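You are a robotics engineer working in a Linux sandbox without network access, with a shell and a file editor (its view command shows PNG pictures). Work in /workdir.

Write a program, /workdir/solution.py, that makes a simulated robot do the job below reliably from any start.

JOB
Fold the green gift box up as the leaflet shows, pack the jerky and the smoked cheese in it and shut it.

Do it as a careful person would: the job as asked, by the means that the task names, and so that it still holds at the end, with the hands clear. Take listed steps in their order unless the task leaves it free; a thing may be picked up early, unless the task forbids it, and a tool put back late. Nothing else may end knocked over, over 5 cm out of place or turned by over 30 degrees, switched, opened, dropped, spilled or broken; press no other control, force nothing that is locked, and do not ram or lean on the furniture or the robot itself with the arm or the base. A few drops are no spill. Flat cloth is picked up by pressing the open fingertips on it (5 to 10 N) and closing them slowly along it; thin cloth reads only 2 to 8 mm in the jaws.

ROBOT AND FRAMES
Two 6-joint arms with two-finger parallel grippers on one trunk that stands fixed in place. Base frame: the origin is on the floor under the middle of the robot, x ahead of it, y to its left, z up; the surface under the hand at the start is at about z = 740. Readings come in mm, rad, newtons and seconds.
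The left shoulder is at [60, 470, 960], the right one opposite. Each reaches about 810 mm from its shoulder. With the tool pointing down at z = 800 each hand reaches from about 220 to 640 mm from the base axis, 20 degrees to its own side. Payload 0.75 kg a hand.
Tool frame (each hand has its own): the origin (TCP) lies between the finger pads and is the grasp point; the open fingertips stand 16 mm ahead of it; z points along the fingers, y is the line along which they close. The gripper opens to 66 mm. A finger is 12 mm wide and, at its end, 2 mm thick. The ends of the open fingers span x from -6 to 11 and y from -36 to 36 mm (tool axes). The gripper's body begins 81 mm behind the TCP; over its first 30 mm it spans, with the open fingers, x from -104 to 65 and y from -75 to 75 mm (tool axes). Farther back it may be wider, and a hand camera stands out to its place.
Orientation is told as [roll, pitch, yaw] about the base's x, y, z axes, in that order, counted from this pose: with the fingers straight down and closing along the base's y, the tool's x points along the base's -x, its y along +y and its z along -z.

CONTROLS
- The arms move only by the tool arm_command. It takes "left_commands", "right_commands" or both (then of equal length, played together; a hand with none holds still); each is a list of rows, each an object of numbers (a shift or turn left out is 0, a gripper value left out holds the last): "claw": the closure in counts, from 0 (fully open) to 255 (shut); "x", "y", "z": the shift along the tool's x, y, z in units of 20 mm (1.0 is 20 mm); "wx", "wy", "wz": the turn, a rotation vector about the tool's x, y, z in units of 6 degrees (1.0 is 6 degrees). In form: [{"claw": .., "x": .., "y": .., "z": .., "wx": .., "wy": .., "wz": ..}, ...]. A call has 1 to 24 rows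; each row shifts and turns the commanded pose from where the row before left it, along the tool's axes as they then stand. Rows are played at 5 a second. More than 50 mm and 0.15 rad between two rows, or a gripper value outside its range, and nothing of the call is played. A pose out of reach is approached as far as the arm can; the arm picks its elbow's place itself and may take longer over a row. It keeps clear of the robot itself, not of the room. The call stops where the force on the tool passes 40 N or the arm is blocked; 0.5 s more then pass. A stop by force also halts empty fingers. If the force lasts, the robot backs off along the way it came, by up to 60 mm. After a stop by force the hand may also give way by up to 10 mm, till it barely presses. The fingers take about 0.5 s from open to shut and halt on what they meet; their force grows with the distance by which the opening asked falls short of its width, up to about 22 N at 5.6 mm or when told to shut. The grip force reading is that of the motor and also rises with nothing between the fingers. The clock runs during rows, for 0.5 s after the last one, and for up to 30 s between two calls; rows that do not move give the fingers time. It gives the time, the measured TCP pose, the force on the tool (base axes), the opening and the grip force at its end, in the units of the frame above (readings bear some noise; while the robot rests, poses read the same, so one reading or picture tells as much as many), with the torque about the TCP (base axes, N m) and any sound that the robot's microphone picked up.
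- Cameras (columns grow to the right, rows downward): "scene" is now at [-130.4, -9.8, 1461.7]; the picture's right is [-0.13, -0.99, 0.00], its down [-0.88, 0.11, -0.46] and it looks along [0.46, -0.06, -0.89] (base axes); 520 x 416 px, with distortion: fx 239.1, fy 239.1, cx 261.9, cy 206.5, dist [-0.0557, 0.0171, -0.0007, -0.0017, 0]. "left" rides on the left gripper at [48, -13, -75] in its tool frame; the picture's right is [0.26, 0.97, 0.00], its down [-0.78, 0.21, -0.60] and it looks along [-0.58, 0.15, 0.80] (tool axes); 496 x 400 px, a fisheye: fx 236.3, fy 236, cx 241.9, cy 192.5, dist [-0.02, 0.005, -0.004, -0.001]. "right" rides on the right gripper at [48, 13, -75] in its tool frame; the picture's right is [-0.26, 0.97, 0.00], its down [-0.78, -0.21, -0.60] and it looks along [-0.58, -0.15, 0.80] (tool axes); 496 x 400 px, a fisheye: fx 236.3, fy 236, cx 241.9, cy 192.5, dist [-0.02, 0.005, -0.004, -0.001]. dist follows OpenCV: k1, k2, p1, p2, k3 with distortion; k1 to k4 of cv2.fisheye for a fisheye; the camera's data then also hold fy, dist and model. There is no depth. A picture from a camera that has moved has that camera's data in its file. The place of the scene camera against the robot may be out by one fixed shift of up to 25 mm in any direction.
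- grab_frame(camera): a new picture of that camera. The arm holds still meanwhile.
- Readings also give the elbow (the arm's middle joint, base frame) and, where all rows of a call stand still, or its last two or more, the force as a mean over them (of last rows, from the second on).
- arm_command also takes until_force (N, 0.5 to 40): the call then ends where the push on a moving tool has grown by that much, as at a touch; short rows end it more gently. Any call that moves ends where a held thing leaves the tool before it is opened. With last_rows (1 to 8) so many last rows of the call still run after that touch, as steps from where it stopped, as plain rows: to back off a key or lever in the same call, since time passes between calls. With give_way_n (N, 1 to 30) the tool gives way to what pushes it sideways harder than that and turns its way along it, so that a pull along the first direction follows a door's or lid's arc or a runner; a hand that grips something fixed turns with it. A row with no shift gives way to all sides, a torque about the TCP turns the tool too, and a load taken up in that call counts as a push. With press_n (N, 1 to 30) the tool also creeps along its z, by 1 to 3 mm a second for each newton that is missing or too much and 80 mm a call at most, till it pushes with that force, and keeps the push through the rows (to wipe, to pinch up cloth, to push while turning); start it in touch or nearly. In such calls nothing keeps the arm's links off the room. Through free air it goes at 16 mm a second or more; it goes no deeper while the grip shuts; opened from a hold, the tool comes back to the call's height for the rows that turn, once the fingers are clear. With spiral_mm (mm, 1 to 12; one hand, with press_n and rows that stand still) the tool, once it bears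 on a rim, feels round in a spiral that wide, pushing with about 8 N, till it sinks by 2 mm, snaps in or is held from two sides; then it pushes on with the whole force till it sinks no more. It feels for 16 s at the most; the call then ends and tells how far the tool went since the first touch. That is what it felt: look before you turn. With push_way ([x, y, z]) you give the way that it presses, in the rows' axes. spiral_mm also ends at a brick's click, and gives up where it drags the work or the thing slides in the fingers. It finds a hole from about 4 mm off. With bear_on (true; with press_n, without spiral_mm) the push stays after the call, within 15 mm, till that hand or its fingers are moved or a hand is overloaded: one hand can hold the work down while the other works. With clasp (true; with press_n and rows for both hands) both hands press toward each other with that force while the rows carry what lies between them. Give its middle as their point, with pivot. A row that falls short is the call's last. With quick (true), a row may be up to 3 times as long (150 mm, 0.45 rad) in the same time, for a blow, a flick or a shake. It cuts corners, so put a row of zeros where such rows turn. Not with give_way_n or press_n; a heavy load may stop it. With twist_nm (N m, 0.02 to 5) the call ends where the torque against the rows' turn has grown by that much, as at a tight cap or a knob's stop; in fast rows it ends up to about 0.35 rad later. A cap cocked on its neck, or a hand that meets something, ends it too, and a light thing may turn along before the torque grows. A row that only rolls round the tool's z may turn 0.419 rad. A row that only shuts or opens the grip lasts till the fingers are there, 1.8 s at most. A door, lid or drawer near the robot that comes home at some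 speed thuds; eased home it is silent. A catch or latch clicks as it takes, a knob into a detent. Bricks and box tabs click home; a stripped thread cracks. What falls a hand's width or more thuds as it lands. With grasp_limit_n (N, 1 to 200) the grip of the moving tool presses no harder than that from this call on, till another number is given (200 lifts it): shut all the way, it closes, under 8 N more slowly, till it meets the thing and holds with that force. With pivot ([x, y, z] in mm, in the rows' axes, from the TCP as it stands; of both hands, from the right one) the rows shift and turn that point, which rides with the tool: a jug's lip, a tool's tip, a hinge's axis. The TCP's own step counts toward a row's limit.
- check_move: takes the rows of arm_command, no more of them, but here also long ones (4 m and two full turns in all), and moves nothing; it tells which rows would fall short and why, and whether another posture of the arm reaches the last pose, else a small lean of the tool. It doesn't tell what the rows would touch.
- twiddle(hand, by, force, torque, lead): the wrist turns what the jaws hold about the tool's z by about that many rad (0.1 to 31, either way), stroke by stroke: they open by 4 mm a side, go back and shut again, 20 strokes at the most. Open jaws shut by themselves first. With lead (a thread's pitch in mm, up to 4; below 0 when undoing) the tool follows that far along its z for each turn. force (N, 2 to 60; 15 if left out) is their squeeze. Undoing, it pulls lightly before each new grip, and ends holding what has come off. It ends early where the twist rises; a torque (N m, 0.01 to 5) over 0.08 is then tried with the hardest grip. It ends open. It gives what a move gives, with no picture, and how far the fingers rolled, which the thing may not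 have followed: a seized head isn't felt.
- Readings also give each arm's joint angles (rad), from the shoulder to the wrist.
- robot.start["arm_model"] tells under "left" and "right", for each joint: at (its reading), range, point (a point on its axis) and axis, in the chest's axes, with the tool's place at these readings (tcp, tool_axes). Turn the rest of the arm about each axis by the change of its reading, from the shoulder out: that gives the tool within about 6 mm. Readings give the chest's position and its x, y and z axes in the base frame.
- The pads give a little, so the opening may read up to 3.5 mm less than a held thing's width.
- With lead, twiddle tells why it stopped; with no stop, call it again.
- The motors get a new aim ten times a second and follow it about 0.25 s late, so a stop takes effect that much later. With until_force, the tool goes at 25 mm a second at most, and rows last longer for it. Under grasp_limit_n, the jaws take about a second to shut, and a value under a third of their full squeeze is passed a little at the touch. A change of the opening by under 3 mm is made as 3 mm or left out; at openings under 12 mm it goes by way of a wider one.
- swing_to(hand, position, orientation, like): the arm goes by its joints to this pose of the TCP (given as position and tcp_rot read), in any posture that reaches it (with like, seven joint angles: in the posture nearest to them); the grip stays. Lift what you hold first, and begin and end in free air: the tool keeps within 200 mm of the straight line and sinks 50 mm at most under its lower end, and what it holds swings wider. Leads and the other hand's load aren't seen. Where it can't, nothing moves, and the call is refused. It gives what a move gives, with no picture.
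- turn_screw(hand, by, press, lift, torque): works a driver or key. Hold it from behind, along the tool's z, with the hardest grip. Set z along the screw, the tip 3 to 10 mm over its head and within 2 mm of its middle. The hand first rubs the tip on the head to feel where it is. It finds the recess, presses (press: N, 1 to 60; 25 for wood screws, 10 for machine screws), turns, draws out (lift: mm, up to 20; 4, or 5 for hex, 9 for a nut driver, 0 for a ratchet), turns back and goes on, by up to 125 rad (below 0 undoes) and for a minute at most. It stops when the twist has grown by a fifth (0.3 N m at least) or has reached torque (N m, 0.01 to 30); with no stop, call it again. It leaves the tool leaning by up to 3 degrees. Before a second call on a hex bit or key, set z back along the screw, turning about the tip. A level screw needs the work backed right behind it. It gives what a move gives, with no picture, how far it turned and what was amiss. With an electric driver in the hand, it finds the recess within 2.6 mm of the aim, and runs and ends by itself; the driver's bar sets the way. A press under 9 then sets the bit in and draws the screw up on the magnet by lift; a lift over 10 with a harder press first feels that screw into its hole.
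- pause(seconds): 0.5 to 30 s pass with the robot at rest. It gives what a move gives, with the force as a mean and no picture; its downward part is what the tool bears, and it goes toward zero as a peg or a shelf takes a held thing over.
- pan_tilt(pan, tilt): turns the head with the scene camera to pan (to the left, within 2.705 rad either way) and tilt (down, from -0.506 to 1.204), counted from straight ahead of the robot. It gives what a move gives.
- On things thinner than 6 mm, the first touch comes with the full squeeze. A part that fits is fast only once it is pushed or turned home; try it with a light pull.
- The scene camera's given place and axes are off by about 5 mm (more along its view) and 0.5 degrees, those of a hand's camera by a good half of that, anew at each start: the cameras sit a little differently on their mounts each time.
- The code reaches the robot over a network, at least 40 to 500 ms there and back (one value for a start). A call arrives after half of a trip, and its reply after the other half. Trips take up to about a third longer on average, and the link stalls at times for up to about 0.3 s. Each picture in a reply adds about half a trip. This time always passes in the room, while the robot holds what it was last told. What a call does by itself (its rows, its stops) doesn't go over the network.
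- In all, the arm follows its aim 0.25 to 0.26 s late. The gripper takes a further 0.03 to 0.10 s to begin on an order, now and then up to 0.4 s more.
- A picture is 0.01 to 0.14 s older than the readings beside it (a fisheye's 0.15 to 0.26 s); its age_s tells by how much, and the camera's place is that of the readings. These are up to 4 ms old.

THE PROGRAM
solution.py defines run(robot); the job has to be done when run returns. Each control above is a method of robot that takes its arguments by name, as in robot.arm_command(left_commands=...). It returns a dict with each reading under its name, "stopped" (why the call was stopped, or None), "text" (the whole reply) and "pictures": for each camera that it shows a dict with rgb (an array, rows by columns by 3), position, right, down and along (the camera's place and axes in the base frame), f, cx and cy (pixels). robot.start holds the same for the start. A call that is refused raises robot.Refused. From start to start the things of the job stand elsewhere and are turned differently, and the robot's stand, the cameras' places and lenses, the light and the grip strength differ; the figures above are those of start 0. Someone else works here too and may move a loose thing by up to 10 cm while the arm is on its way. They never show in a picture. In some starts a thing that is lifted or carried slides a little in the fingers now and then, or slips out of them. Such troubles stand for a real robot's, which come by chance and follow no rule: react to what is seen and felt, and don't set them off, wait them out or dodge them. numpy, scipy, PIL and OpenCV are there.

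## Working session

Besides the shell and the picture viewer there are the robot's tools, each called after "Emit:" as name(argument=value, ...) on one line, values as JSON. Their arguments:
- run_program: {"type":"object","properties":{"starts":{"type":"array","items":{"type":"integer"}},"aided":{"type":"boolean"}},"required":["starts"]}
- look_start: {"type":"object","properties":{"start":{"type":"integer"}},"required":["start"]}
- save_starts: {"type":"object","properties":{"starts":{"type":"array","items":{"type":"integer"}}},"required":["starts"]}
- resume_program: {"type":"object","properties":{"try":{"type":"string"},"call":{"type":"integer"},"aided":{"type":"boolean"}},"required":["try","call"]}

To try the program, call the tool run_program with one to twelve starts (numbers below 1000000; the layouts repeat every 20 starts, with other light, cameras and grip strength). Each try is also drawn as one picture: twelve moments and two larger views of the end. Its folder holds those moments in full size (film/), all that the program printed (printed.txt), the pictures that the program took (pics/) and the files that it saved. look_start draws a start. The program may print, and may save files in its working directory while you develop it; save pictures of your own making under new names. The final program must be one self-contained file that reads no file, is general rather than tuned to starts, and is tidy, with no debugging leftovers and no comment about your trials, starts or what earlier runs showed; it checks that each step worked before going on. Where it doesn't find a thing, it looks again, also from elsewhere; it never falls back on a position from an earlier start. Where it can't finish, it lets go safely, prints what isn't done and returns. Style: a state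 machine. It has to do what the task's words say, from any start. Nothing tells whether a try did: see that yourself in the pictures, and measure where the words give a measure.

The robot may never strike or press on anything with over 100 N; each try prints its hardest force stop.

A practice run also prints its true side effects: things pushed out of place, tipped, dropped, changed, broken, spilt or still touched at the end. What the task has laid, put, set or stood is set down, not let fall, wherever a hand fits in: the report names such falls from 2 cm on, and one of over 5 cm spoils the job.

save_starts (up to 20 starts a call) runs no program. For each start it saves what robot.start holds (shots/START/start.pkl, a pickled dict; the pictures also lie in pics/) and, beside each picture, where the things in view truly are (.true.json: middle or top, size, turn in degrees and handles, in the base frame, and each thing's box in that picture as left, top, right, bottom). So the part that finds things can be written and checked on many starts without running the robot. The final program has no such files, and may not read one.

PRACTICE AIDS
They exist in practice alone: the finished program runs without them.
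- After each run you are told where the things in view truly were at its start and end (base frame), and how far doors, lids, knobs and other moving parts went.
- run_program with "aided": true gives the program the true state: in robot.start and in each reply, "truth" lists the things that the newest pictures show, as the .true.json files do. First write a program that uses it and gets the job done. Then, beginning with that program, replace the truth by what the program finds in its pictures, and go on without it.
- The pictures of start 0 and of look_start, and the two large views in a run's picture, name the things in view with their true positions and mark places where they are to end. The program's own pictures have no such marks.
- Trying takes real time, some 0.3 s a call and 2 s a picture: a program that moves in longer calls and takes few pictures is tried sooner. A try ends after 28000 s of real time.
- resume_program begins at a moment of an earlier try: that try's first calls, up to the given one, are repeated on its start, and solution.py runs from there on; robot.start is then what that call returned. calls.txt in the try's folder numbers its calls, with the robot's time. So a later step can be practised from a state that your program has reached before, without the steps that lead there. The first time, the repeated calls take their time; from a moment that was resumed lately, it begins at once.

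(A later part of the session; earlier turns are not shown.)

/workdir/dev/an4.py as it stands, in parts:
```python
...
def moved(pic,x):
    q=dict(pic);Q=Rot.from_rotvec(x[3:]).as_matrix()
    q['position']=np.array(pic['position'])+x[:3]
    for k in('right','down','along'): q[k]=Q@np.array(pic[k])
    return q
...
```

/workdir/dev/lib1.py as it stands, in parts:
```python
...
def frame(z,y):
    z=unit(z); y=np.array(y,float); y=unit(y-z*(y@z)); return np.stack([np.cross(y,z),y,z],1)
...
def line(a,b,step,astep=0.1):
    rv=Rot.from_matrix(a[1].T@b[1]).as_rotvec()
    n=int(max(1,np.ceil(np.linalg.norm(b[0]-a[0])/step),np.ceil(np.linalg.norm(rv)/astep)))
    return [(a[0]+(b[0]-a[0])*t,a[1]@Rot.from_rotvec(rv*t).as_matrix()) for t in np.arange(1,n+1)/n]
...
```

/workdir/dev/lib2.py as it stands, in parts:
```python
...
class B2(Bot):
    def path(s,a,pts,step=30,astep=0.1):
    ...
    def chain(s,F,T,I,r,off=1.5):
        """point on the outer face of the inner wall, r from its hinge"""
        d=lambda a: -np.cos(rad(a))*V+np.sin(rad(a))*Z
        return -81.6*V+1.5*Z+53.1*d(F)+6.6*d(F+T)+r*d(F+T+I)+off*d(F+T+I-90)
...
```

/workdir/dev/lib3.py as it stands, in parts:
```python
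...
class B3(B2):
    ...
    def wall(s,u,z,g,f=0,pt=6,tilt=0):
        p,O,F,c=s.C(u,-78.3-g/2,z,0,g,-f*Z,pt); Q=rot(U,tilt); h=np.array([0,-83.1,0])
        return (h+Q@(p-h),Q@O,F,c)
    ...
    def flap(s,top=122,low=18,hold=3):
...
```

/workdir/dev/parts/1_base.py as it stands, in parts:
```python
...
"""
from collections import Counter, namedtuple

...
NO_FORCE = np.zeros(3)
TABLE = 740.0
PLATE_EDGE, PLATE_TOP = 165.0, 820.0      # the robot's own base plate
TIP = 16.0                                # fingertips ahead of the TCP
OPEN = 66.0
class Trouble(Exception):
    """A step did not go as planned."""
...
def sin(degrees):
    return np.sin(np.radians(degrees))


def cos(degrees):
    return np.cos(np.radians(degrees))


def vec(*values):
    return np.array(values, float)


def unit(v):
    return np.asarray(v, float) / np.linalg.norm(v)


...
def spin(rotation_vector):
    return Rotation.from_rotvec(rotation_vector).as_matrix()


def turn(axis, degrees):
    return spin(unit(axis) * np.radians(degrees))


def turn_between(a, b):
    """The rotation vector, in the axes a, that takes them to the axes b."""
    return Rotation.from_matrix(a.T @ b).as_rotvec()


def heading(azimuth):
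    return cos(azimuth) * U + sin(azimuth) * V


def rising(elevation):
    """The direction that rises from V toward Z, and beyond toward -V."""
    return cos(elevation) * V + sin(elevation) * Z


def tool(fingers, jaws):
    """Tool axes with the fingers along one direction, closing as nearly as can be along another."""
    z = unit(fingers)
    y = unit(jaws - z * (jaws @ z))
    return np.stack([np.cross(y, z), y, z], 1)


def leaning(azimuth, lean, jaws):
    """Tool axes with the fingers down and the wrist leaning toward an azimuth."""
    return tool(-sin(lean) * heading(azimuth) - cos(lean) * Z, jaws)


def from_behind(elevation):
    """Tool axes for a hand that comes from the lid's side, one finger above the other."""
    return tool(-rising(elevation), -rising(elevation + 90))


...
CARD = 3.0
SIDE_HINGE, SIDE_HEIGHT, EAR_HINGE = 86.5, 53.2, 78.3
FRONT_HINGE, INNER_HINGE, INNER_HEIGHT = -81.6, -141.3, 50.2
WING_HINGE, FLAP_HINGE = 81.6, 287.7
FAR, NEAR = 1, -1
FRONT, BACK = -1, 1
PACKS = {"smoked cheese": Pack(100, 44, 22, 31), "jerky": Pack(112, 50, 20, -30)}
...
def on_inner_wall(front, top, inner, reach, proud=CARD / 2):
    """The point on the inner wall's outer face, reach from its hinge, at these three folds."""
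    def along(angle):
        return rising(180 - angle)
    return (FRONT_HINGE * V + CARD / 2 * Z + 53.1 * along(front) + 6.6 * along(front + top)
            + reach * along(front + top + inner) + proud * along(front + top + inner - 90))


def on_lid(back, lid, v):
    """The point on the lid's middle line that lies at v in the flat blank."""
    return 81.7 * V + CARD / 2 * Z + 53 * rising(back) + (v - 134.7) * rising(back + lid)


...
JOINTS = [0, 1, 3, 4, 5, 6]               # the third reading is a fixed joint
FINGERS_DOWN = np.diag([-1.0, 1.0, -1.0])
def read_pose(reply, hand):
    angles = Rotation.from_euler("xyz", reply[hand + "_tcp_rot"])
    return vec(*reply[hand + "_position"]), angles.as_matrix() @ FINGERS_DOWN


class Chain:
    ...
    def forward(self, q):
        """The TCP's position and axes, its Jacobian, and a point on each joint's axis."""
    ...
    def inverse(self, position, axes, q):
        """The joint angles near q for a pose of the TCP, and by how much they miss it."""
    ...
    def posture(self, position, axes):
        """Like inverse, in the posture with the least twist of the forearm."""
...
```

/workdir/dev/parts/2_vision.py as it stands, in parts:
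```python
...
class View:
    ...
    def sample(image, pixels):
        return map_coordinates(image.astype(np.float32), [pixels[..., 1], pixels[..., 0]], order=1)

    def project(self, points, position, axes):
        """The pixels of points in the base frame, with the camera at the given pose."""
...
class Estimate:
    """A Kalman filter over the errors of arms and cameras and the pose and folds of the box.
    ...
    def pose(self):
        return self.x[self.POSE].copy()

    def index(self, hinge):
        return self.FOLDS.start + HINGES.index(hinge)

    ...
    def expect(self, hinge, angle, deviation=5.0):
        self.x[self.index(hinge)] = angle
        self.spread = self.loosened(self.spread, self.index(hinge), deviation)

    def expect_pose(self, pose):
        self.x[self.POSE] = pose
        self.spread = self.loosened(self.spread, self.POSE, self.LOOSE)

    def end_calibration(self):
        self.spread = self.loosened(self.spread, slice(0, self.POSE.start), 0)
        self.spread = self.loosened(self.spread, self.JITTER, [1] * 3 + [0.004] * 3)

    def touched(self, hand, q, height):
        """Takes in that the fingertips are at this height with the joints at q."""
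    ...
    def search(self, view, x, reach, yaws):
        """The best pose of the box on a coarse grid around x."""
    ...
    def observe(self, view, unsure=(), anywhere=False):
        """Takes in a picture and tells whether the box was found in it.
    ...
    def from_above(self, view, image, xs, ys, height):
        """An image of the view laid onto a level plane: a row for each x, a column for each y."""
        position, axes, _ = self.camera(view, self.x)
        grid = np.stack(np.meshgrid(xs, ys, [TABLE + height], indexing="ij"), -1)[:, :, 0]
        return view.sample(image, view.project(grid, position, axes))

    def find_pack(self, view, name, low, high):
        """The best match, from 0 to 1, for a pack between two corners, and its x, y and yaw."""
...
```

```bash
cd /workdir/dev/parts; cat > 3_motion.py <<'E'
# ---------------------------------------------------------------- moving

# A pose of the point between the fingertips, the force to push with there and the jaws' gap.
Way = namedtuple("Way", "point axes force gap", defaults=(NO_FORCE, None))


def by_finger(point, axes, gap, finger, force=NO_FORCE):
    """The way that puts one fingertip (+1 or -1 along the tool's y) on a point."""
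    return Way(point - finger * gap / 2 * axes[:, 1], axes, force, gap)


def shifted(way, shift):
    return way._replace(point=way.point + shift)


class Arm:
    """One soft arm: where it is, where it is meant to be, and the command that gets it there."""

    STIFFNESS = vec(43, 265, 227, 78, 37, 10.4)           # N m / rad
    SAG = vec(0, 2.61, 3.0, 6.74, 2.32, 0)                # mrad per 100 mm of the hand's lever
    FRICTION = vec(4.6, 0.2, 6.2, 2.1, 1.8, 5.2)          # mrad
    LOAD_FRICTION = vec(0, 2.54, 0.51, 0, 0, 0)           # mrad per 100 mm of the hand's lever

    def __init__(self, name, estimate, reply):
        self.name, self.estimate, self.chain = name, estimate, estimate.chains[name]
        self.read(reply)
        self.gap = OPEN
        self.reset(read_pose(reply, name))

    def read(self, reply):
        joints = np.array(reply[self.name + "_joint angles"])[JOINTS]
        self.q, _ = self.chain.inverse(*read_pose(reply, self.name), joints)
        self.opening = reply[self.name + "_opening"]

    def reset(self, commanded):
        self.commanded, self.aim = commanded, self.q.copy()
        self.sliding, self.push, self.pressing = np.zeros(6), NO_FORCE, False

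    def tip(self, q):
        """The true pose of the fingertips when the joints read q."""
        errors = self.estimate.x[Estimate.ARMS[self.name]]
        position, axes, _, _ = self.chain.forward(q + errors[:6])
        return position + errors[12:] + TIP * axes[:, 2], axes

    def joints(self, point, axes, near=None):
        """The joint readings at which the fingertips truly have a pose, or None if out of reach."""
        errors = self.estimate.x[Estimate.ARMS[self.name]]
        position = point - errors[12:] - TIP * axes[:, 2]
        if near is None:
            q, miss = self.chain.posture(position, axes)
        else:
            q, miss = self.chain.inverse(position, axes, near + errors[:6])
        return q - errors[:6] if miss < 8 else None

    def yielding(self, force):
        """By how much the joints give way when the fingertips push with a force."""
        _, axes, jacobian, _ = self.chain.forward(self.aim)
        return (jacobian[:3].T + np.cross(jacobian[3:].T, TIP * axes[:, 2])) @ force / 1000 / self.STIFFNESS

    def lag(self):
        """By how much weight and friction keep the joints from their command."""
        position, axes, jacobian, points = self.chain.forward(self.aim)
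        levers = np.cross(jacobian[3:].T, position - 100 * axes[:, 2] - points)[:, 2] / 100
        lag = levers * self.SAG + self.sliding * (self.FRICTION + np.abs(levers) * self.LOAD_FRICTION)
        lag[1] += 2.6 * np.cross(jacobian[3:, 1], points[2] - points[1])[2] / 100
        return lag / 1000

    def row(self, step=None):
        """The row of arm_command for a step (joints, push, gap), or for staying as meant."""
        if step is not None:
            if not self.pressing:
                self.sliding = np.clip(self.sliding + (step[0] - self.aim) / 0.0015, -1, 1)
            self.aim, self.push, self.gap = step
        position, axes, _, _ = self.chain.forward(self.aim + self.lag() + self.yielding(self.push))
        old_position, old_axes = self.commanded
        shift, twist = old_axes.T @ (position - old_position), turn_between(old_axes, axes)
        excess = max(1, np.linalg.norm(shift) / 49, np.linalg.norm(twist) / 0.148)
        shift, twist = shift / excess, twist / excess
        self.commanded = old_position + old_axes @ shift, old_axes @ spin(twist)
        values = np.r_[shift / 20, np.degrees(twist) / 6, 255 * np.clip(1 - self.gap / OPEN, 0, 1)]
        return dict(zip(("x", "y", "z", "wx", "wy", "wz", "claw"), values.tolist()))


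class Rig:
    """The robot as the job uses it. Ways are given in the frame last set with use()."""

    def __init__(self, robot):
        self.robot = robot
        self.estimate = Estimate(robot.start)
        self.arms = [Arm(hand, self.estimate, robot.start) for hand in ("left", "right")]
        self.clicks = 0
        self.use(vec(0, 0, 0))

    def use(self, pose):
        self.origin, self.rotation = vec(*pose[:2], TABLE), turn(Z, pose[2])

    def call(self, control, **arguments):
        try:
            reply = getattr(self.robot, control)(**arguments)
        except self.robot.Refused as refusal:
            raise Trouble(f"{control} was refused: {refusal}") from refusal
        if "left_position" in reply:
            for arm in self.arms:
                arm.read(reply)
        self.clicks += sum(line.count("click") for line in reply["text"].splitlines() if line.startswith("heard"))
        return reply

    def pause(self, seconds):
        self.call("pause", seconds=seconds)

    def picture(self, camera):
        arm = next((arm for arm in self.arms if arm.name == camera), None)
        picture = self.call("grab_frame", camera=camera)["pictures"][camera]
        return self.estimate.view(camera, picture, arm.q if arm else None)

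    def to_base(self, way):
        return self.origin + self.rotation @ way.point, self.rotation @ way.axes

    def way_at(self, arm, q):
        point, axes = arm.tip(q)
        return Way(self.rotation.T @ (point - self.origin), self.rotation.T @ axes)

    def here(self, arm):
        """Where the fingertips are meant to be."""
        return self.way_at(arm, arm.aim)

    def felt(self, arm):
        """Where the joint readings put the fingertips."""
        return self.way_at(arm, arm.q).point

    def plan(self, arm, ways, step=30, angle=0.1):
        """The steps that take the fingertips along straight lines through the ways."""
        (point, axes), push, gap, q, steps = arm.tip(arm.aim), arm.push, arm.gap, arm.aim, []
        for way in ways:
            new_point, new_axes = self.to_base(way)
            new_push, new_gap = self.rotation @ way.force, gap if way.gap is None else way.gap
            twist = turn_between(axes, new_axes)
            moving = int(max(1, np.ceil(np.linalg.norm(new_point - point) / step), np.ceil(np.linalg.norm(twist) / angle)))
            count = int(max(moving, np.ceil(np.linalg.norm(new_push - push) / 4)))
            for i in range(1, count + 1):
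                t = min(i / moving, 1)
                q = arm.joints(point + (new_point - point) * t, axes @ spin(twist * t), q)
                if q is None:
                    raise Trouble(f"the {arm.name} hand cannot reach {new_point.round()}")
                steps.append((q, push + (new_push - push) * i / count, gap + (new_gap - gap) * i / count))
            point, axes, push, gap = new_point, new_axes, new_push, new_gap
        return steps

    def play(self, plans, wait=1, carrying=False, **options):
        """Plays the steps of one or both arms. Card that is let go on purpose is no reason to stop."""
        total, done, resumed = max(map(len, plans.values())), 0, 0
        while done < total:
            arms, count = self.arms if resumed else list(plans), min(16, total - done)
            rows, states = {arm: [] for arm in arms}, []
            for i in range(done, done + count + (wait if done + count == total else 0)):
                for arm in arms:
                    rows[arm].append(arm.row(plans[arm][i] if i < len(plans.get(arm, ())) else None))
                states.append([(arm.aim, arm.sliding) for arm in arms])
            reply = self.call("arm_command", **{arm.name + "_commands": rows[arm] for arm in arms}, **options)
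            if not reply["stopped"]:
                done += count
                continue
            row = re.search(r"row (\d+)", reply["stopped"])
            if "left the tool" not in reply["stopped"] or carrying or not row or resumed > 5:
                for arm in self.arms:
                    arm.reset(read_pose(reply, arm.name))
                raise Trouble("the move was stopped: " + reply["stopped"])
            played = min(int(row.group(1)), count) - 1
            for arm, state in zip(arms, states[played]):
                arm.aim, arm.sliding = state
            for arm in self.arms:
                arm.commanded = read_pose(reply, arm.name)
            done, resumed = done + played, resumed + 1

    def go(self, arm, ways, step=30, angle=0.1, **options):
        self.play({arm: self.plan(arm, ways, step, angle)}, **options)

    def go_both(self, left_ways, right_ways, step=30, **options):
        self.play({arm: self.plan(arm, ways, step) for arm, ways in zip(self.arms, (left_ways, right_ways))}, **options)

    def travel(self, arm, way, **options):
        """Goes straight to a way through free air, turning the tool the way round that the wrist can."""
        point, axes = self.to_base(way)
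        goal, start = arm.joints(point, axes), self.here(arm).point
        if goal is None:
            raise Trouble(f"the {arm.name} hand cannot reach {point.round()}")
        def axes_at(t):
            return self.way_at(arm, arm.aim + (goal - arm.aim) * t).axes
        samples = [axes_at(t) for t in np.linspace(0, 1, 21)]
        sweep = 20 * max(np.linalg.norm(turn_between(a, b)) for a, b in zip(samples, samples[1:]))
        count = int(max(sweep / 0.13, np.linalg.norm(way.point - start) / 40)) + 1
        arm.pressing = False
        self.go(arm, [Way(start + (way.point - start) * t, axes_at(t), gap=way.gap)
                      for t in np.arange(1, count + 1) / count], 45, 0.145, **options)

    def grip(self, arm, limit=200, wait=3, force=NO_FORCE):
        """Shuts the jaws where the hand is and gives the opening that they stop at."""
        self.go(arm, [self.here(arm)._replace(force=force, gap=0)], wait=wait, grasp_limit_n=limit)
        return arm.opening

    def open(self, arm, gap=OPEN):
        self.go(arm, [self.here(arm)._replace(gap=gap)], wait=2)

    def lift(self, arm, height):
        """Takes the push away and goes straight up."""
        here = self.here(arm)
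        if arm.push.any():
            self.go(arm, [here], wait=0)
        arm.pressing = False
        self.go(arm, [shifted(here, height * Z)], wait=0)

    def press(self, arm, way, force):
        """Sets the fingertips down at a way and presses there, going lower until they bear."""
        arm.pressing = False
        if self.here(arm).point[2] > way.point[2] + 15:
            self.go(arm, [shifted(way, 14 * Z)], 25, wait=0)
        self.go(arm, [way], 5, wait=0)
        arm.pressing, arm.sliding = True, 0.3 * arm.sliding
        for _ in range(3):
            self.go(arm, [way._replace(force=-force * Z)])
            unhindered = way.point[2] - self.way_at(arm, arm.aim + arm.yielding(arm.push)).point[2]
            if way.point[2] - self.felt(arm)[2] < 0.45 * unhindered:
                return
            way = way._replace(point=vec(*way.point[:2], self.felt(arm)[2]))
        raise Trouble(f"the {arm.name} hand found nothing to press on")

    def take_up(self, arm):
        """Makes the robot's commanded pose known, from a little above where the hand is."""
        position, axes, _, _ = arm.chain.forward(arm.q)
        position = position + 12 * Z
        self.call("swing_to", hand=arm.name, position=position.tolist(),
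                  orientation=Rotation.from_matrix(axes @ FINGERS_DOWN).as_euler("xyz").tolist())
        arm.reset((position, axes))


E
sed -i 's/^from collections import Counter, namedtuple/import re\nfrom collections import Counter, namedtuple/' 1_base.py
cat > 4_job.py <<'E'
# ---------------------------------------------------------------- the job

def facing(azimuth, lean_azimuth=0, lean=0):
    """Tool axes whose camera looks down toward an azimuth, the wrist then leaning as told."""
    return turn(heading(lean_azimuth + 90), lean) @ tool(-Z, heading(azimuth + 90))


def over_front(u, v, z, lean, gap, force=NO_FORCE, pitch=0, finger=-1):
    """A way for the right hand, leaning back from the front wall, by its outer or inner fingertip."""
    axes = leaning(-90, lean, V)
    return by_finger(vec(u, v, z), turn(axes[:, 1], -pitch) @ axes, gap, finger, force)


def astride_front(u, z, gap, down=0, pitch=6, tilt=0):
    """A way astride the finished front wall, which may tip the box about the wall's foot."""
    way, tipped, foot = over_front(u, -78.3 - gap / 2, z, 0, gap, -down * Z, pitch), turn(U, tilt), -83.1 * V
    return way._replace(point=foot + tipped @ (way.point - foot), axes=tipped @ way.axes)


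def behind_lid(v, z, elevation, force=NO_FORCE):
    """A way for the open left hand behind the lid, by its upper fingertip."""
    return by_finger(vec(0, v, z), from_behind(elevation), OPEN, -1, force)


def against_lid(ajar, reach, elevation, force=NO_FORCE):
    """The same with that fingertip on the lid, which stands ajar by so many degrees."""
    point = on_lid(90, 90 - ajar, 134.7 + reach) - 2.5 * rising(270 - ajar)
    return behind_lid(point[1], point[2], elevation, force)


def footprint(pack, place, margin_along=0, margin_across=0):
    """Points that cover a pack lying at x, y, yaw."""
    along = np.linspace(-1, 1, 15)[:, None, None] * (pack.length / 2 + margin_along) * heading(place[2])
    across = np.linspace(-1, 1, 9)[None, :, None] * (pack.width / 2 + margin_across) * heading(place[2] + 90)
    return (vec(*place[:2], 0) + along + across).reshape(-1, 3)


class Job:
    """The state machine. A state is a method and its arguments.

    A state that ends leads on to the next one of STATES, or to the one that it returns. One
    that raises Trouble is tried again after the hands have let go, up to TRIES times.
    """

    STATES = [
        ("find_blank",), ("calibrate", "right"), ("calibrate", "left"), ("lay_out",), ("make_room",),
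        ("loosen_inner_wall",), ("raise_side", FAR), ("raise_side", NEAR),
        ("fold_ears", FAR), ("fold_ears", NEAR),
        ("crease_front",), ("roll_front",), ("latch_front",),
        ("raise_back",), ("fold_wing", NEAR), ("fold_wing", FAR), ("fold_flap",),
        ("pack", "smoked cheese"), ("pack", "jerky"), ("shut_lid",), ("press_lid",),
    ]
    TRIES = 4
    RESTS = {"left": Way(vec(290, 420, 220), facing(-20), gap=OPEN),
             "right": Way(vec(310, -320, 200), facing(50), gap=OPEN)}

    def __init__(self, robot):
        self.rig = Rig(robot)
        self.box = self.rig.estimate
        self.left, self.right = self.rig.arms
        self.leaflet = None
        self.latched = False

    def run(self, state=STATES[0]):
        tries = Counter()
        while state:
            tries[state] += 1
            if tries[state] > self.TRIES:
                undone = self.STATES[self.STATES.index(state):]
                print("Not done:", ", ".join(" ".join(map(str, s)) for s in undone))
                return
            try:
                following = self.STATES[self.STATES.index(state) + 1:] + [None]
                state = getattr(self, state[0])(*state[1:]) or following[0]
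            except Trouble as trouble:
                print(f"{state[0]}: {trouble}")
                self.let_go()
        print("The box is folded, packed and shut.")

    # ---- what all states use

    def let_go(self):
        """Opens both hands, draws them back along their fingers and takes them out of the way."""
        rig = self.rig
        for arm in rig.arms:
            try:
                arm.pressing = False
                rig.open(arm, min(OPEN, max(arm.opening + 12, 24)))
                here = rig.here(arm)
                if here.point[2] < 200:
                    rig.go(arm, [shifted(here, -60 * here.axes[:, 2])], 20)
                rig.take_up(arm)
                self.rest(arm)
            except Trouble as trouble:
                print(f"letting go: {trouble}")

    def rest(self, arm):
        """Takes a hand up and to its own side, out of the scene camera's way."""
        self.rig.use(vec(0, 0, 0))
        way, here = self.RESTS[arm.name], self.rig.here(arm)
        if here.point[2] < 110:
            self.rig.lift(arm, 110 - here.point[2])
        self.rig.travel(arm, way, wait=0)
        self.rig.use(self.box.pose)

    def look(self, arm, way=None, unsure=(), needed=True):
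        """Finds the box with a hand's camera, from a way if one is given, else with the scene camera."""
        rig = self.rig
        if way is not None:
            rig.travel(arm, way)
        rig.pause(0.5)
        found = self.box.observe(rig.picture(arm.name), unsure)
        if needed and not found and not self.box.observe(rig.picture("scene"), unsure):
            raise Trouble("the box is not to be seen")
        rig.use(self.box.pose)
        return found

    def approach(self, arm, way, unsure=()):
        """Looks from a way near the box, and anew as long as the box turns out to have moved."""
        for _ in range(3):
            before = self.box.pose
            self.box.expect_pose(before)
            self.look(arm, way, unsure)
            if np.linalg.norm((self.box.pose - before) * [1, 1, 2]) < 20:
                return
        raise Trouble("the box does not lie still")

    def overlook(self, unsure=()):
        """Looks down on the whole box with the left hand."""
        self.approach(self.left, Way(vec(-50, 90, 150), facing(-55), gap=OPEN), unsure)

    def is_at(self, x, y):
        return bool(np.all(np.abs(self.box.pose - [x, y, 0]) < [7, 12, 4]))

    @property
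    def work_x(self):
        """How far from the robot the box is worked on, with room for the hands before the leaflet."""
        return np.clip(self.leaflet - 172, 330, 368)

    # ---- finding things and learning the arms' errors

    def find_blank(self):
        rig = self.rig
        for arm in rig.arms:
            rig.take_up(arm)
            self.rest(arm)
        self.box.expect_pose(vec(380, 100, 0))
        if not self.box.observe(rig.picture("scene"), anywhere=True):
            rig.use(vec(0, 0, 0))
            rig.travel(self.left, Way(vec(290, 180, 300), facing(-30)))
            rig.pause(0.5)
            if not self.box.observe(rig.picture("left"), anywhere=True):
                raise Trouble("the blank is not to be seen")

    def calibrate(self, hand):
        """Looks at the flat blank from many sides with one hand, then touches it."""
        rig, arm = self.rig, self.left if hand == "left" else self.right
        if arm is self.left:
            middle = max(self.box.pose[1] + 90, 120)
            views = [(290, 150, 220, facing(-50)), (280, 0, 140, facing(10)), (330, -70, 130, facing(80)),
                     (300, 150, 120, facing(0, 90, 50)), (330, 130, 120, facing(-90, 90, -10)),
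                     (360, 140, 120, facing(-170, 90, 40)), (370, 0, 130, facing(-170))]
        else:
            middle = min(self.box.pose[1] - 130, -60)
            views = [(300, -80, 220, facing(60)), (290, 40, 130, facing(10)), (330, 130, 130, facing(-60, -100, 20)),
                     (290, 0, 100, facing(0, -90, 45)), (330, -20, 110, facing(90, -90, 10)),
                     (370, 20, 110, facing(160, -90, 35)), (370, 20, 130, facing(140))]
        seen = 0
        for x, y, z, axes in views:
            rig.use(vec(0, middle, 0))
            seen += self.look(arm, Way(vec(x, y, z), axes), needed=False)
        if seen < 4:
            raise Trouble(f"the {hand} camera saw too little of the blank")
        self.set_finger_on_blank(arm)
        rig.lift(arm, 60)
        self.rest(arm)

    def set_finger_on_blank(self, arm):
        """Presses the left fingertips on the flat lid or the right ones on the flat front wall."""
        rig = self.rig
        v, axes = (200, tool(-Z, U)) if arm is self.left else (-110, leaning(-110, 28, -U))
        rig.use(self.box.pose)
        u = np.clip(350 - rig.to_base(Way(v * V, axes))[0][0], -55, 55)
        self.look(arm, Way(vec(u, v, 90), rig.rotation.T @ axes, gap=OPEN))
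        way = Way(vec(u, v, CARD), rig.rotation.T @ axes, gap=0)
        rig.go(arm, [shifted(way, 50 * Z)], wait=0)
        rig.press(arm, way, 10)
        self.box.touched(arm.name, arm.q, TABLE + CARD + 5 * abs(axes[2, 0]))

    def find_leaflet(self):
        """The x of the foot of the leaflet that stands behind the box."""
        view, xs = self.rig.picture("scene"), np.arange(420.0, 700, 3)
        paper = self.box.from_above(view, view.white, xs, np.arange(0.0, 400, 8), 0) > 0.6
        paper = cv2.erode(paper.astype(np.uint8), np.ones((3, 1)), anchor=(0, 0))
        feet = np.where(paper.any(0), xs[paper.argmax(0)], xs[-1])
        return np.percentile(feet, 12)

    # ---- moving the box

    def drag_blank(self, x, y):
        """Slides the flat blank over the table with a fingertip of each hand."""
        rig, force = self.rig, 10
        for arm in rig.arms:
            self.set_finger_on_blank(arm)
        start, goal = self.box.pose, vec(x, y, 0)
        count = int(np.linalg.norm((goal - start) * [1, 1, 3.5]) / 12) + 1
        paths = []
        for arm in rig.arms:
            rig.use(start)
            spot, (last, axes), path = rig.felt(arm), arm.tip(arm.aim), []
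            for t in np.arange(1, count + 1) / count:
                rig.use(start + (goal - start) * t)
                point = rig.to_base(Way(spot, axes))[0]
                path.append(Way(point - TABLE * Z, axes, force * (0.45 * unit((point - last) * [1, 1, 0] + 1e-9) - Z)))
                last, arm.pressing = point, False
            paths.append(path + [path[-1]._replace(force=-force * Z), path[-1]._replace(force=NO_FORCE)])
        rig.use(vec(0, 0, 0))
        self.box.expect_pose(goal)
        rig.go_both(*paths, wait=0)
        rig.go_both(*([shifted(rig.here(arm), 80 * Z)] for arm in rig.arms), wait=0)
        rig.use(goal)

    def carry_by_side(self, x, y):
        """Shifts the half folded box with the left hand, by a side that is up."""
        rig, left = self.rig, self.left
        su = NEAR if self.box.angle(("side", NEAR)) > 70 else FAR
        way = Way(vec(su * 87, 30, 28), tool(-Z, su * U))
        rig.travel(left, shifted(way, 55 * Z)._replace(gap=50), wait=0)
        rig.go(left, [way])
        if rig.grip(left, 15) < 1:
            raise Trouble("the side is not between the fingers")
        rig.go(left, [shifted(way, 3 * Z)], wait=0)
        self.box.expect_pose(vec(x, y, 0))
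        rig.use(self.box.pose)
        rig.go(left, [shifted(way, 3 * Z), way], 15)
        rig.open(left, 50)
        rig.lift(left, 55)

    def carry_by_front(self, x, y):
        """Shifts the box by its front wall, which the right hand holds."""
        rig = self.rig
        way = rig.here(self.right)
        self.box.expect_pose(vec(x, y, 0))
        rig.go(self.right, [way], wait=0)
        rig.use(self.box.pose)
        rig.go(self.right, [way], 15)

    def bring_to(self, x, y, unsure=()):
        """Looks at the open box and shifts it until it lies square at x, y."""
        for _ in range(3):
            self.overlook(unsure)
            if self.is_at(x, y):
                return
            if self.box.angle(("side", FAR)) > 70:
                self.carry_by_side(x, y)
            else:
                self.drag_blank(x, y)
                self.rest(self.right)
        raise Trouble("the box does not stay where it is put")

    def side_station(self, su):
        """The far side is folded well before the leaflet, the near one well off the robot's base."""
        return (np.clip(self.leaflet - 185, 310, 385) if su == FAR else 387), 170

    def lay_out(self):
        self.leaflet = self.find_leaflet()
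        self.bring_to(*self.side_station(FAR))
        self.rest(self.left)
        self.look(self.right, Way(vec(-40, -250, 100), leaning(-90, 40, V), gap=OPEN), needed=False)
        self.rest(self.right)
        self.box.observe(self.rig.picture("scene"))
        self.box.end_calibration()

    # ---- the sides and their ears

    def lever_up(self, hinge, outward, length, jaws, start, top, inset=7):
        """Bends a flat panel up: one fingertip presses inside its hinge, the other tips its edge."""
        rig, left, force = self.rig, self.left, 18

        def rolled(roll, gap):
            across = cos(roll) * outward + sin(roll) * Z
            axes = tool(sin(roll) * outward - cos(roll) * Z, jaws * across)
            return by_finger(hinge - inset * outward + CARD * Z, axes, gap, -jaws, -force * Z)

        angles = np.arange(start, 110.0)
        along, up = length * cos(angles) + inset, length * sin(angles) - CARD / 2
        depth = along[0] * sin(2) + up[0] * cos(2)
        gaps = np.sqrt(along ** 2 + up ** 2 - depth ** 2)
        rolls = np.degrees(np.arctan2(up, along) - np.arctan2(depth, gaps))
        rig.press(left, rolled(-2, OPEN)._replace(force=NO_FORCE), force)
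        rig.go(left, [rolled(-2, gap) for gap in np.linspace(OPEN, np.interp(-2, rolls, gaps), 4)[1:]],
               wait=2, grasp_limit_n=10)
        rig.go(left, [rolled(roll, np.interp(roll, rolls, gaps)) for roll in np.linspace(-2, top, top // 4 + 2)[1:]], wait=3)
        rig.go(left, [rig.here(left)._replace(force=-f * Z, gap=OPEN) for f in (12, 4)], wait=0)
        left.pressing = False
        rig.go(left, [shifted(rolled(roll, OPEN), min(8, 4 + 4 * i) * Z)._replace(force=NO_FORCE)
                      for i, roll in enumerate(np.linspace(top, -2, top // 6 + 2))], angle=0.14, wait=0)

    def loosen_inner_wall(self):
        """Bends the inner wall up a little, so that a finger can get under it later."""
        self.bring_to(*self.side_station(FAR))
        hinge = INNER_HINGE * V
        self.approach(self.left, Way(hinge + [0, -26, 90], tool(-Z, V), gap=OPEN))
        self.lever_up(hinge, -V, INNER_HEIGHT, -1, 0, 30, inset=8)
        self.lever_up(hinge, -V, INNER_HEIGHT, -1, 7, 42, inset=8)
        self.rig.lift(self.left, 80)
        self.box.expect("inner", 16)

    def sweep_side(self, su, start, top=152):
        """Pushes a side over with the outer fingertip, so far that it springs back to upright."""
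        rig, left, outward = self.rig, self.left, su * U
        hinge, axes = su * SIDE_HINGE * U + 50 * V, tool(-Z, outward)

        def pushing(angle, share=1):
            normal, force = cos(angle) * Z - sin(angle) * outward, np.interp(angle, [start, start + 10, 90, 132, 150], [1, 3, 3, 5, 9])
            if angle <= 90:
                point = (SIDE_HEIGHT * cos(angle) + 1.5) * outward + max(3, SIDE_HEIGHT * sin(angle) - 13) * Z
                return by_finger(hinge + point, axes, OPEN, 1, -share * force * outward)
            point = (SIDE_HEIGHT - 13) * (cos(angle) * outward + sin(angle) * Z) + 1.5 * (Z - normal)
            return by_finger(hinge + point, axes, OPEN, 1, share * force * normal)

        def reached():
            point = rig.felt(left) + OPEN / 2 * outward - hinge - 1.5 * Z
            return np.degrees(np.arctan2(point[2], point @ outward)) + 2

        aim = top - 3
        rig.go(left, [pushing(a) for a in np.linspace(start, 90, 8)], 10)
        rig.go(left, [pushing(a) for a in np.linspace(100, aim, 5)], 10)
        for _ in range(3):
            if top - reached() > 1.5:
                aim += min(top - reached(), 8)
                rig.go(left, [pushing(aim)])
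        rig.pause(3)
        clear = by_finger(hinge + 16 * outward + (SIDE_HEIGHT + 15) * Z, axes, OPEN, 1)
        rig.go(left, [pushing(a, 0) for a in (130, 110, 90)] + [clear], 15, wait=0)

    def raise_side(self, su):
        rig, side, outward = self.rig, ("side", su), su * U
        hinge, hold = su * SIDE_HINGE * U + 50 * V, Way(vec(0, -65, CARD), leaning(-105, 40, V), gap=0)
        self.bring_to(*self.side_station(su), unsure=[side])
        rig.travel(self.left, Way(hinge + 25 * outward + 90 * Z, tool(-Z, outward), gap=OPEN), wait=0)
        rig.travel(self.right, shifted(hold, 67 * Z), wait=0)
        rig.press(self.right, hold, 20)
        self.approach(self.left, Way(hinge + 25 * outward + 90 * Z, tool(-Z, outward), gap=OPEN))
        angle = self.box.angle(side)
        if angle < 18:
            if angle < 7:
                self.lever_up(hinge, outward, SIDE_HEIGHT, 1, 0, 24)
            self.lever_up(hinge, outward, SIDE_HEIGHT, 1, max(angle, 11), 36)
            angle = 20
        else:
            beside = hinge + (SIDE_HEIGHT * cos(angle) + 10) * outward
            rig.go(self.left, [by_finger(beside + z * Z, tool(-Z, outward), OPEN, 1)
                               for z in (70, max(5, SIDE_HEIGHT * sin(angle) - 14))], 15)
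        self.sweep_side(su, min(angle + 5, 80))
        self.box.expect(side, 88)
        for sv in (FRONT, BACK):
            self.box.expect(("ear", su, sv), -25, 10)
        rig.lift(self.right, 60)
        rig.travel(self.right, shifted(hold, vec(0, -160, 80)), wait=0)
        self.overlook([side])
        if self.box.angle(side) < 80:
            raise Trouble(f"a side stands at only {self.box.angle(side):.0f} degrees")

    def fold_ear(self, su, sv, top=152):
        rig, left, ear = self.rig, self.left, ("ear", su, sv)

        def holding(angle, up=0, gap=None):
            along = cos(angle) * sv * V - sin(angle) * su * U
            return Way(vec(su * SIDE_HINGE, sv * EAR_HINGE, 32 + up) + 34 * along, tool(-Z, np.cross(su * along, Z)), gap=gap)

        start = max(self.box.angle(ear), -20)
        rig.travel(left, holding(start, 45, 50), wait=0)
        rig.go(left, [holding(start)])
        if rig.grip(left, 15) < 1:
            raise Trouble("an ear is not between the fingers")
        rig.go(left, [holding(a) for a in np.linspace(start, top, int((top - start) / 8) + 2)[1:]], angle=0.142)
        rig.pause(3)
        held = left.opening > 1
        rig.go(left, [holding(a) for a in np.linspace(top, 90, 9)[1:]], angle=0.142, wait=0)
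        rig.open(left, 40)
        rig.lift(left, 45)
        self.box.expect(ear, 85 if held else 40, 3 if held else 20)
        if not held:
            raise Trouble("an ear slipped out of the fingers")

    def fold_ears(self, su):
        rig, ears = self.rig, [("ear", su, sv) for sv in (FRONT, BACK)]
        self.bring_to(self.work_x, 170, unsure=ears)
        hold = Way(vec(-su * 65, -178, CARD), leaning(-85, 29, heading(-su * 42)), gap=0)
        rig.travel(self.right, shifted(hold, 50 * Z), wait=0)
        rig.press(self.right, hold, 18)
        for ear in ears:
            if self.box.angle(ear) < 78:
                self.fold_ear(*ear[1:])
        self.box.expect("inner", 7)
        rig.lift(self.right, 50)
        rig.go(self.right, [shifted(rig.here(self.right), vec(su * 40, -90, 40))], wait=0)

    # ---- the double front wall

    def hold_floor(self):
        way = Way(vec(12, 22, CARD), leaning(90, 33, V), gap=0)
        if not self.left.pressing:
            self.rig.travel(self.left, shifted(way, 87 * Z), wait=0)
            self.rig.press(self.left, way, 24)

    def look_at_front(self):
        self.approach(self.right, Way(vec(-40, -240, 110), leaning(-90, 35, V), gap=OPEN), ["front", "inner"])

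    def crease_front(self):
        """Gets under the inner wall, creases it on the table and lifts the front wall by it."""
        rig, right = self.rig, self.right
        self.bring_to(self.work_x, 115 - 0.7 * (self.work_x - 345))
        self.hold_floor()
        self.look_at_front()

        def under(front, gap=26, force=NO_FORCE):
            return over_front(*on_inner_wall(front, 3, 11, 22), 44, gap, force)

        def holding(front, slope, force=NO_FORCE, reach=22):
            return Way(on_inner_wall(front, 0, slope - front, reach, 0), leaning(-90, 90 - slope, V), force)

        rig.travel(right, over_front(0, -205, 50, 44, 26), wait=0)
        rig.go(right, [over_front(0, -205, 14, 44, 26), over_front(0, -202, 1, 44, 26)], 10)
        rig.go(right, [over_front(0, -168, 1, 44, 26, V)] + [under(f, force=2 * rising(80 - f)) for f in (8, 20, 30)], 9)
        rig.go(right, [under(30, gap) for gap in (14, 3, 0)], wait=3, grasp_limit_n=200)
        if right.opening < 1:
            raise Trouble("the inner wall is not between the fingers")
        rig.go(right, [holding(15, 44), holding(0, 44), holding(0, 44, -10 * Z)], 10)
        rig.go(right, [holding(0, slope, -10 * Z) for slope in np.linspace(44, 98, 8)[1:]], angle=0.142)
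        rig.pause(2)
        rig.go(right, [holding(f, 96, 3 * rising(90 - f), 27) for f in range(0, 71, 14)], 12)
        rig.pause(2)
        rig.go(right, [holding(52, 92, reach=27), holding(34, 88, reach=27)], 16, wait=0)
        rig.open(right, 27)
        rig.lift(right, 40)
        self.box.expect("front", 33, 8)
        self.box.expect("inner", 53, 8)

    def roll_front(self):
        """Rolls the inner wall over the ears into the box and squeezes the double wall shut."""
        rig, right, u = self.rig, self.right, 64
        self.hold_floor()
        self.look_at_front()
        if self.box.angle("front") + self.box.angle("inner") < 50:
            return ("crease_front",)

        def behind(v, z, lean, gap, force=NO_FORCE):
            return over_front(u, v, z, lean, gap, force, finger=1)

        def spanning(front, top, inner, lean, force, reach=36, pitch=0):
            point, normal = on_inner_wall(front, top, inner, reach), rising(270 - front)
            gap = (1.5 - (point - FRONT_HINGE * V - 1.5 * Z) @ normal) / -(leaning(-90, lean, V)[:, 1] @ normal)
            return over_front(u, *point[1:], lean, min(gap, OPEN), force, pitch, finger=1)

        rig.go(right, [behind(-165, 108, 35, 40), behind(-160, 80, 50, 46), behind(-150, 68, 55, 46)], 20)
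        rig.go(right, [behind(-132, 70, 55, 46), behind(-105, 77, 55, 46, V), spanning(65, 4, 74, 54, 1.5 * V - Z),
                       spanning(76, 5, 76, 46, 1.5 * V - 2 * Z), spanning(85, 8, 80, 35, V - 3 * Z)], 8)
        rig.go(right, [spanning(*folds, V - 5 * Z, 38, pitch) for *folds, pitch in (
            (88, 10, 102, 26, 2), (89, 12, 120, 18, 5), (90, 26, 124, 10, 8), (90, 44, 122, 4, 9))], 6)
        rig.go(right, [astride_front(u, 20, 0, 3, 9)], wait=3, grasp_limit_n=200)
        if not 5 < right.opening < 13:
            raise Trouble(f"the front wall reads {right.opening:.0f} mm between the fingers")
        for hinge, angle in (("front", 90), ("top", 60), ("inner", 120)):
            self.box.expect(hinge, angle, 2)
        rig.lift(self.left, 20)
        rig.go(self.left, [shifted(rig.here(self.left), vec(-40, 60, 70))], wait=0)
        self.carry_by_front(self.work_x, 45)

    def latch_front(self):
        """Presses the wall's top down till the tabs click, while the right hand keeps it shut."""
        rig, left, right, u = self.rig, self.left, self.right, 64
        if not 5 < right.opening < 13:
            self.overlook()
            rig.travel(right, astride_front(u, 80, 56, pitch=9), wait=0)
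            rig.go(right, [astride_front(u, 20, 56, pitch=9)])
            rig.grip(right)
        rig.go(right, [astride_front(u, 20, 14, 1, 9), astride_front(u, 26, 14, 1, -8)])
        rig.go(right, [astride_front(u, 26, 0, 0, -8)], wait=4, grasp_limit_n=10)
        axes = leaning(180, 2, -U)
        self.approach(left, Way(vec(-70, 10, 110), axes, gap=OPEN))
        rig.go(left, [Way(vec(-78, -75, 80), axes, gap=0), Way(vec(-72, -75.5, 70), axes)])
        rig.go(left, [Way(vec(-72, -75.5, 60), axes)], 4)
        left.pressing, clicks = True, rig.clicks
        for force, z in ((12, 58.5), (19, 57), (24, 56), (28, 56), (31, 56)):
            rig.go_both([Way(vec(-72, -75.5, z), axes, -force * Z)],
                        [astride_front(u, 26 - force / 2.5, 0, 8, -8)], wait=3)
            if rig.clicks > clicks:
                break
        self.latched = rig.clicks > clicks
        rig.open(right, 24)
        rig.lift(left, 30)
        if not self.latched:
            raise Trouble("the tabs did not click")
        for hinge in ("front", "top", "inner"):
            self.box.expect(hinge, 90, 1)
        for su in (FAR, NEAR):
            for hinge in (("side", su), ("ear", su, FRONT)):
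                self.box.expect(hinge, 89.5, 1)
        rig.go(left, [shifted(rig.here(left), vec(20, 100, 60))], wait=0)
        rig.lift(right, 60)

    # ---- the back wall and the lid

    def clamp_front(self, down=14):
        """Holds the box by the middle of its front wall and presses it on the table."""
        rig, right = self.rig, self.right
        if not 5 < right.opening < 13:
            rig.travel(right, astride_front(10, 80, 36), wait=0)
            rig.go(right, [astride_front(10, 18, 36)])
            if not 5 < rig.grip(right) < 13:
                raise Trouble("the front wall is not between the fingers")
        rig.go(right, [astride_front(10, 18 - down / 7, 0, down)])

    def release_front(self):
        if self.right.opening < 13:
            self.rig.open(self.right, 24)
            self.rig.lift(self.right, 80)

    def look_at_lid(self, unsure=("back",)):
        self.approach(self.left, Way(vec(-60, 250, 230), facing(-40), gap=OPEN), unsure)

    def hold_box_at(self, y):
        """Looks at the box and has the right hand hold it square at its place."""
        self.look_at_lid()
        if not self.is_at(self.work_x, y):
            self.clamp_front(0)
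            self.carry_by_front(self.work_x, y)
            self.look_at_lid()
        self.clamp_front()

    def raise_back(self):
        """Tips the box to get a finger under the lid, and lifts the back wall upright by it."""
        rig, left, right = self.rig, self.left, self.right
        self.hold_box_at(45)

        def under(back, lid, elevation):
            return by_finger(on_lid(back, lid, 285) - 1.5 * rising(elevation + 90), from_behind(elevation), OPEN, 1)

        rig.travel(left, Way(vec(0, 375, 125), from_behind(25), gap=OPEN), wait=0)
        tilt = np.clip(15 - 0.6 * self.box.angle("back"), 0, 15)
        rig.go(right, [astride_front(10, 18, 0, 5, tilt=tilt)], angle=0.06, wait=2)
        rig.go(left, [Way(vec(0, 345, 100), from_behind(25)), Way(vec(0, 285, 85), from_behind(25))])
        rig.go(right, [astride_front(10, 18, 0, 5), astride_front(10, 16, 0, 14)], angle=0.06)
        rig.go(left, [under(*pose) for pose in (
            (12, 6, 35), (25, 14, 50), (40, 18, 62), (58, 18, 70), (72, 18, 76), (86, 18, 80))], 25)
        rig.pause(2)
        rig.go(left, [under(*pose) for pose in ((65, 10, 68), (45, 4, 55), (36, 0, 42))], 25, wait=0)
        rig.go(left, [shifted(rig.here(left), 70 * rising(45))], wait=0)
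        self.box.expect("back", 38)
        self.box.expect("lid", 0, 2)
        self.look_at_lid()
        if self.box.angle("back") < 28:
            raise Trouble("the back wall has not stayed up")

    def fold_wing(self, su, top=156, slant=33):
        """Turns a wing in two grips; the second is slanted to keep the fingers off the lid."""
        rig, left, wing = self.rig, self.left, ("wing", su)
        self.hold_box_at(45)
        back, lid, start = self.box.angle("back"), self.box.angle("lid"), self.box.angle(wing)
        along, normal = rising(back + lid), rising(back + lid + 90)

        def holding(angle, slanted=0, off=0, gap=None):
            out = cos(angle) * su * U + sin(angle) * normal
            wrist = cos(slanted * slant) * along + sin(slanted * slant) * out
            point = on_lid(back, lid, 245 + 3 * slanted) + su * WING_HINGE * U + (35 - 2 * slanted) * out
            return Way(point + off * wrist, tool(-wrist, np.cross(out, along)), gap=gap)

        def pinch():
            if rig.grip(left) < 1:
                raise Trouble("a wing is not between the fingers")

        rig.travel(left, holding(start, off=100, gap=40), wait=0)
        rig.go(left, [holding(start)])
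        if start < 70:
            pinch()
            rig.go(left, [holding(a) for a in [*np.arange(start + 8, 88, 8), 88, 80, 72]], angle=0.142, wait=0)
            start = 72
            self.box.expect(wing, 45, 15)
        rig.go(left, [holding(start, gap=14), holding(start), holding(start, 1)], angle=0.142, wait=0)
        pinch()
        rig.go(left, [holding(a, 1) for a in np.linspace(start, top, 12)[1:]], angle=0.142)
        rig.pause(4)
        rig.go(left, [holding(a, 1) for a in np.linspace(top, 90, 9)[1:]], angle=0.142, wait=0)
        rig.open(left, 24)
        rig.go(left, [holding(90, 1, 50), shifted(holding(90, 1, 50), 50 * along)], wait=0)
        self.box.expect(wing, 86)
        self.box.expect("flap", -15, 10)
        self.box.expect("back", back, 2)
        self.look_at_lid([wing])
        if self.box.angle(wing) < 75:
            raise Trouble(f"a wing stands at only {self.box.angle(wing):.0f} degrees")

    def fold_flap(self, top=122, low=18):
        rig, left = self.rig, self.left
        self.hold_box_at(45)
        back, lid, start = self.box.angle("back"), self.box.angle("lid"), max(self.box.angle("flap"), -12)

        def holding(back_wall, angle, off=0, gap=None):
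            slope = back_wall + lid + angle
            return Way(on_lid(back_wall, lid, FLAP_HINGE) + (14 + off) * rising(slope), from_behind(slope), gap=gap)

        rig.travel(left, holding(back, start, 70, 50), wait=0)
        rig.go(left, [holding(back, start)])
        if rig.grip(left) < 1:
            raise Trouble("the flap is not between the fingers")
        rig.go(left, [holding(np.interp(a, [start, start + 85], [back, low]), a)
                      for a in np.linspace(start, top, 18)[1:]], angle=0.142)
        rig.pause(3)
        rig.go(left, [holding(np.interp(a, [68, top], [back, low]), a) for a in np.linspace(top, 68, 7)[1:]],
               angle=0.142, wait=0)
        rig.open(left, 24)
        rig.go(left, [holding(back, 68, 50)], wait=0)
        self.box.expect("flap", 68)
        self.box.expect("back", 33)
        self.look_at_lid(["back", "flap"])
        if self.box.angle("flap") < 45:
            raise Trouble("the flap has not stayed up")
        self.carry_by_front(self.work_x, -5)
        self.release_front()
        self.rest(left)

    # ---- the food

    def grasp_axes(self, place, leans=((0, 0), (0, 10), (15, 0), (30, 0), (30, 10), (42, 0), (42, 12))):
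        """The most upright tool axes with which the right hand can take a pack at x, y, yaw."""
        point = vec(*place[:2], TABLE + 7)
        inward = unit((self.right.chain.points[0] - point) * [1, 1, 0])
        along = heading(place[2]) * np.sign(heading(place[2]) @ inward)
        across = np.cross(Z, along)
        for pitch, roll in leans:
            for sign in (1, -1):
                axes = turn(along, sign * roll) @ turn(across, pitch) @ tool(-Z, -across)
                if self.can_hold(point, axes):
                    return axes
        return None

    def can_hold(self, point, axes):
        """Whether the right hand has room and reach to spare for a pose in the base frame."""
        outward = unit((point - self.right.chain.points[0]) * [1, 1, 0])
        body = point + np.array([(x, y, -97) for x in (-104, 65) for y in (-75, 75)]) @ axes.T
        return (np.all((body[:, 0] > PLATE_EDGE + 35) | (body[:, 2] > PLATE_TOP + 35))
                and self.right.joints(point + 25 * outward, axes) is not None)

    def search_table(self, name):
        """Finds a pack on the table with the scene camera, or else with the right hand's."""
        rig, corners = self.rig, ((220, -480), (700, 120))
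        self.rest(self.right)
        score, place = self.box.find_pack(rig.picture("scene"), name, *corners)
        for way in (Way(vec(320, -280, 260), facing(30)), Way(vec(400, -150, 260), facing(-60))):
            if score < 0.27:
                rig.use(vec(0, 0, 0))
                rig.travel(self.right, way)
                rig.pause(0.5)
                score, place = self.box.find_pack(rig.picture("right"), name, *corners)
        if score < 0.27:
            raise Trouble(f"the {name} is not to be seen")
        return place

    def close_look(self, name, place):
        """Looks at a pack from close by and at a slant, against the glare of its film."""
        rig, right, best = self.rig, self.right, (0.27, None)
        rig.use(vec(0, 0, 0))
        for swing in (0, 60, -60):
            inward = unit((right.chain.points[0] - vec(*place[:2], 0)) * [1, 1, 0])
            azimuth = np.degrees(np.arctan2(-inward[1], -inward[0])) + swing
            spot = vec(*place[:2], 75) - 70 * heading(azimuth)
            spot += inward * max(0, np.linalg.norm((spot - right.chain.points[0])[:2]) - 560)
            rig.travel(right, Way(np.maximum(spot, [260, -450, 0]), facing(azimuth), gap=OPEN))
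            rig.pause(0.5)
            found = self.box.find_pack(rig.picture("right"), name, place[:2] - 120, place[:2] + 120)
            if found[0] > best[0] and np.linalg.norm(found[1][:2] - place[:2]) > 25:
                place, best = found[1], found
                continue
            best = max(best, found, key=lambda f: f[0])
            if best[0] > 0.55:
                break
        if best[1] is None:
            raise Trouble(f"the {name} is not where it was")
        return best[1]

    def pick(self, name, place, axes):
        rig, right = self.rig, self.right
        rig.use(vec(0, 0, 0))
        way = Way(vec(*place[:2], 7 + abs(axes[2, 1]) * 25), axes, gap=OPEN)
        rig.travel(right, shifted(way, 60 * Z), wait=0)
        rig.go(right, [shifted(way, 25 * Z), way], 20, wait=2)
        if abs(rig.grip(right, 6, wait=7) - PACKS[name].width) > 5:
            raise Trouble(f"the {name} is not between the fingers")
        rig.go(right, [shifted(way, 32 * Z)._replace(gap=0)], 15, wait=0, carrying=True)
        return way.point[2]

    def put(self, name, way):
        """Lowers the held pack onto what is under a way and lets it go."""
        rig, right, width = self.rig, self.right, PACKS[name].width
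        if right.opening < width - 6:
            raise Trouble(f"the {name} has slipped out of the fingers")
        rig.go(right, [shifted(way, 18 * Z)], 20, wait=0, carrying=True)
        rig.go(right, [way._replace(force=-2 * Z)], 6, carrying=True)
        rig.open(right, width + 9)
        rig.lift(right, 85)

    def in_the_way(self, name, place):
        """Whether a pack lies where the box or the hands will have to go."""
        x, y, _ = footprint(PACKS[name], place, 5, 5).T
        dx = x - self.work_x
        return np.any((y > -220) & (dx > -80) & (dx < 75) | (y > -125) & (abs(dx) < 130) | (y > -40) & (dx < 190))

    def set_aside(self, name, place):
        """Moves a pack to the nearest bare spot where it is out of the way and easy to take."""
        rig, pack = self.rig, PACKS[name]
        self.rest(self.right)
        view = rig.picture("scene")
        bare = view.woody & (view.light > -0.4) & (view.yellow < 0.14)
        place = self.close_look(name, place)
        axes, camera = self.grasp_axes(place), self.box.camera(view, self.box.x)[:2]
        if axes is None:
            raise Trouble(f"the {name} is out of reach")
        spots = [vec(x, y, place[2] + twist) for x in range(300, 521, 15) for y in range(-400, -159, 15)
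                 for twist in (0, 45, -45)]
        for spot in sorted(spots, key=lambda s: np.linalg.norm(s - place)):
            points = footprint(pack, spot, 12, 30)
            off = (points - vec(*place[:2], 0)) @ turn(Z, place[2])
            own = np.all(np.abs(off[:, :2]) < vec(pack.length, pack.width) / 2 + 16, 1)
            free = own | (view.sample(bare, view.project(points + TABLE * Z, *camera)) > 0.5)
            turned = turn(Z, spot[2] - place[2]) @ axes
            if (free.all() and not self.in_the_way(name, spot + [0, 8, 0])
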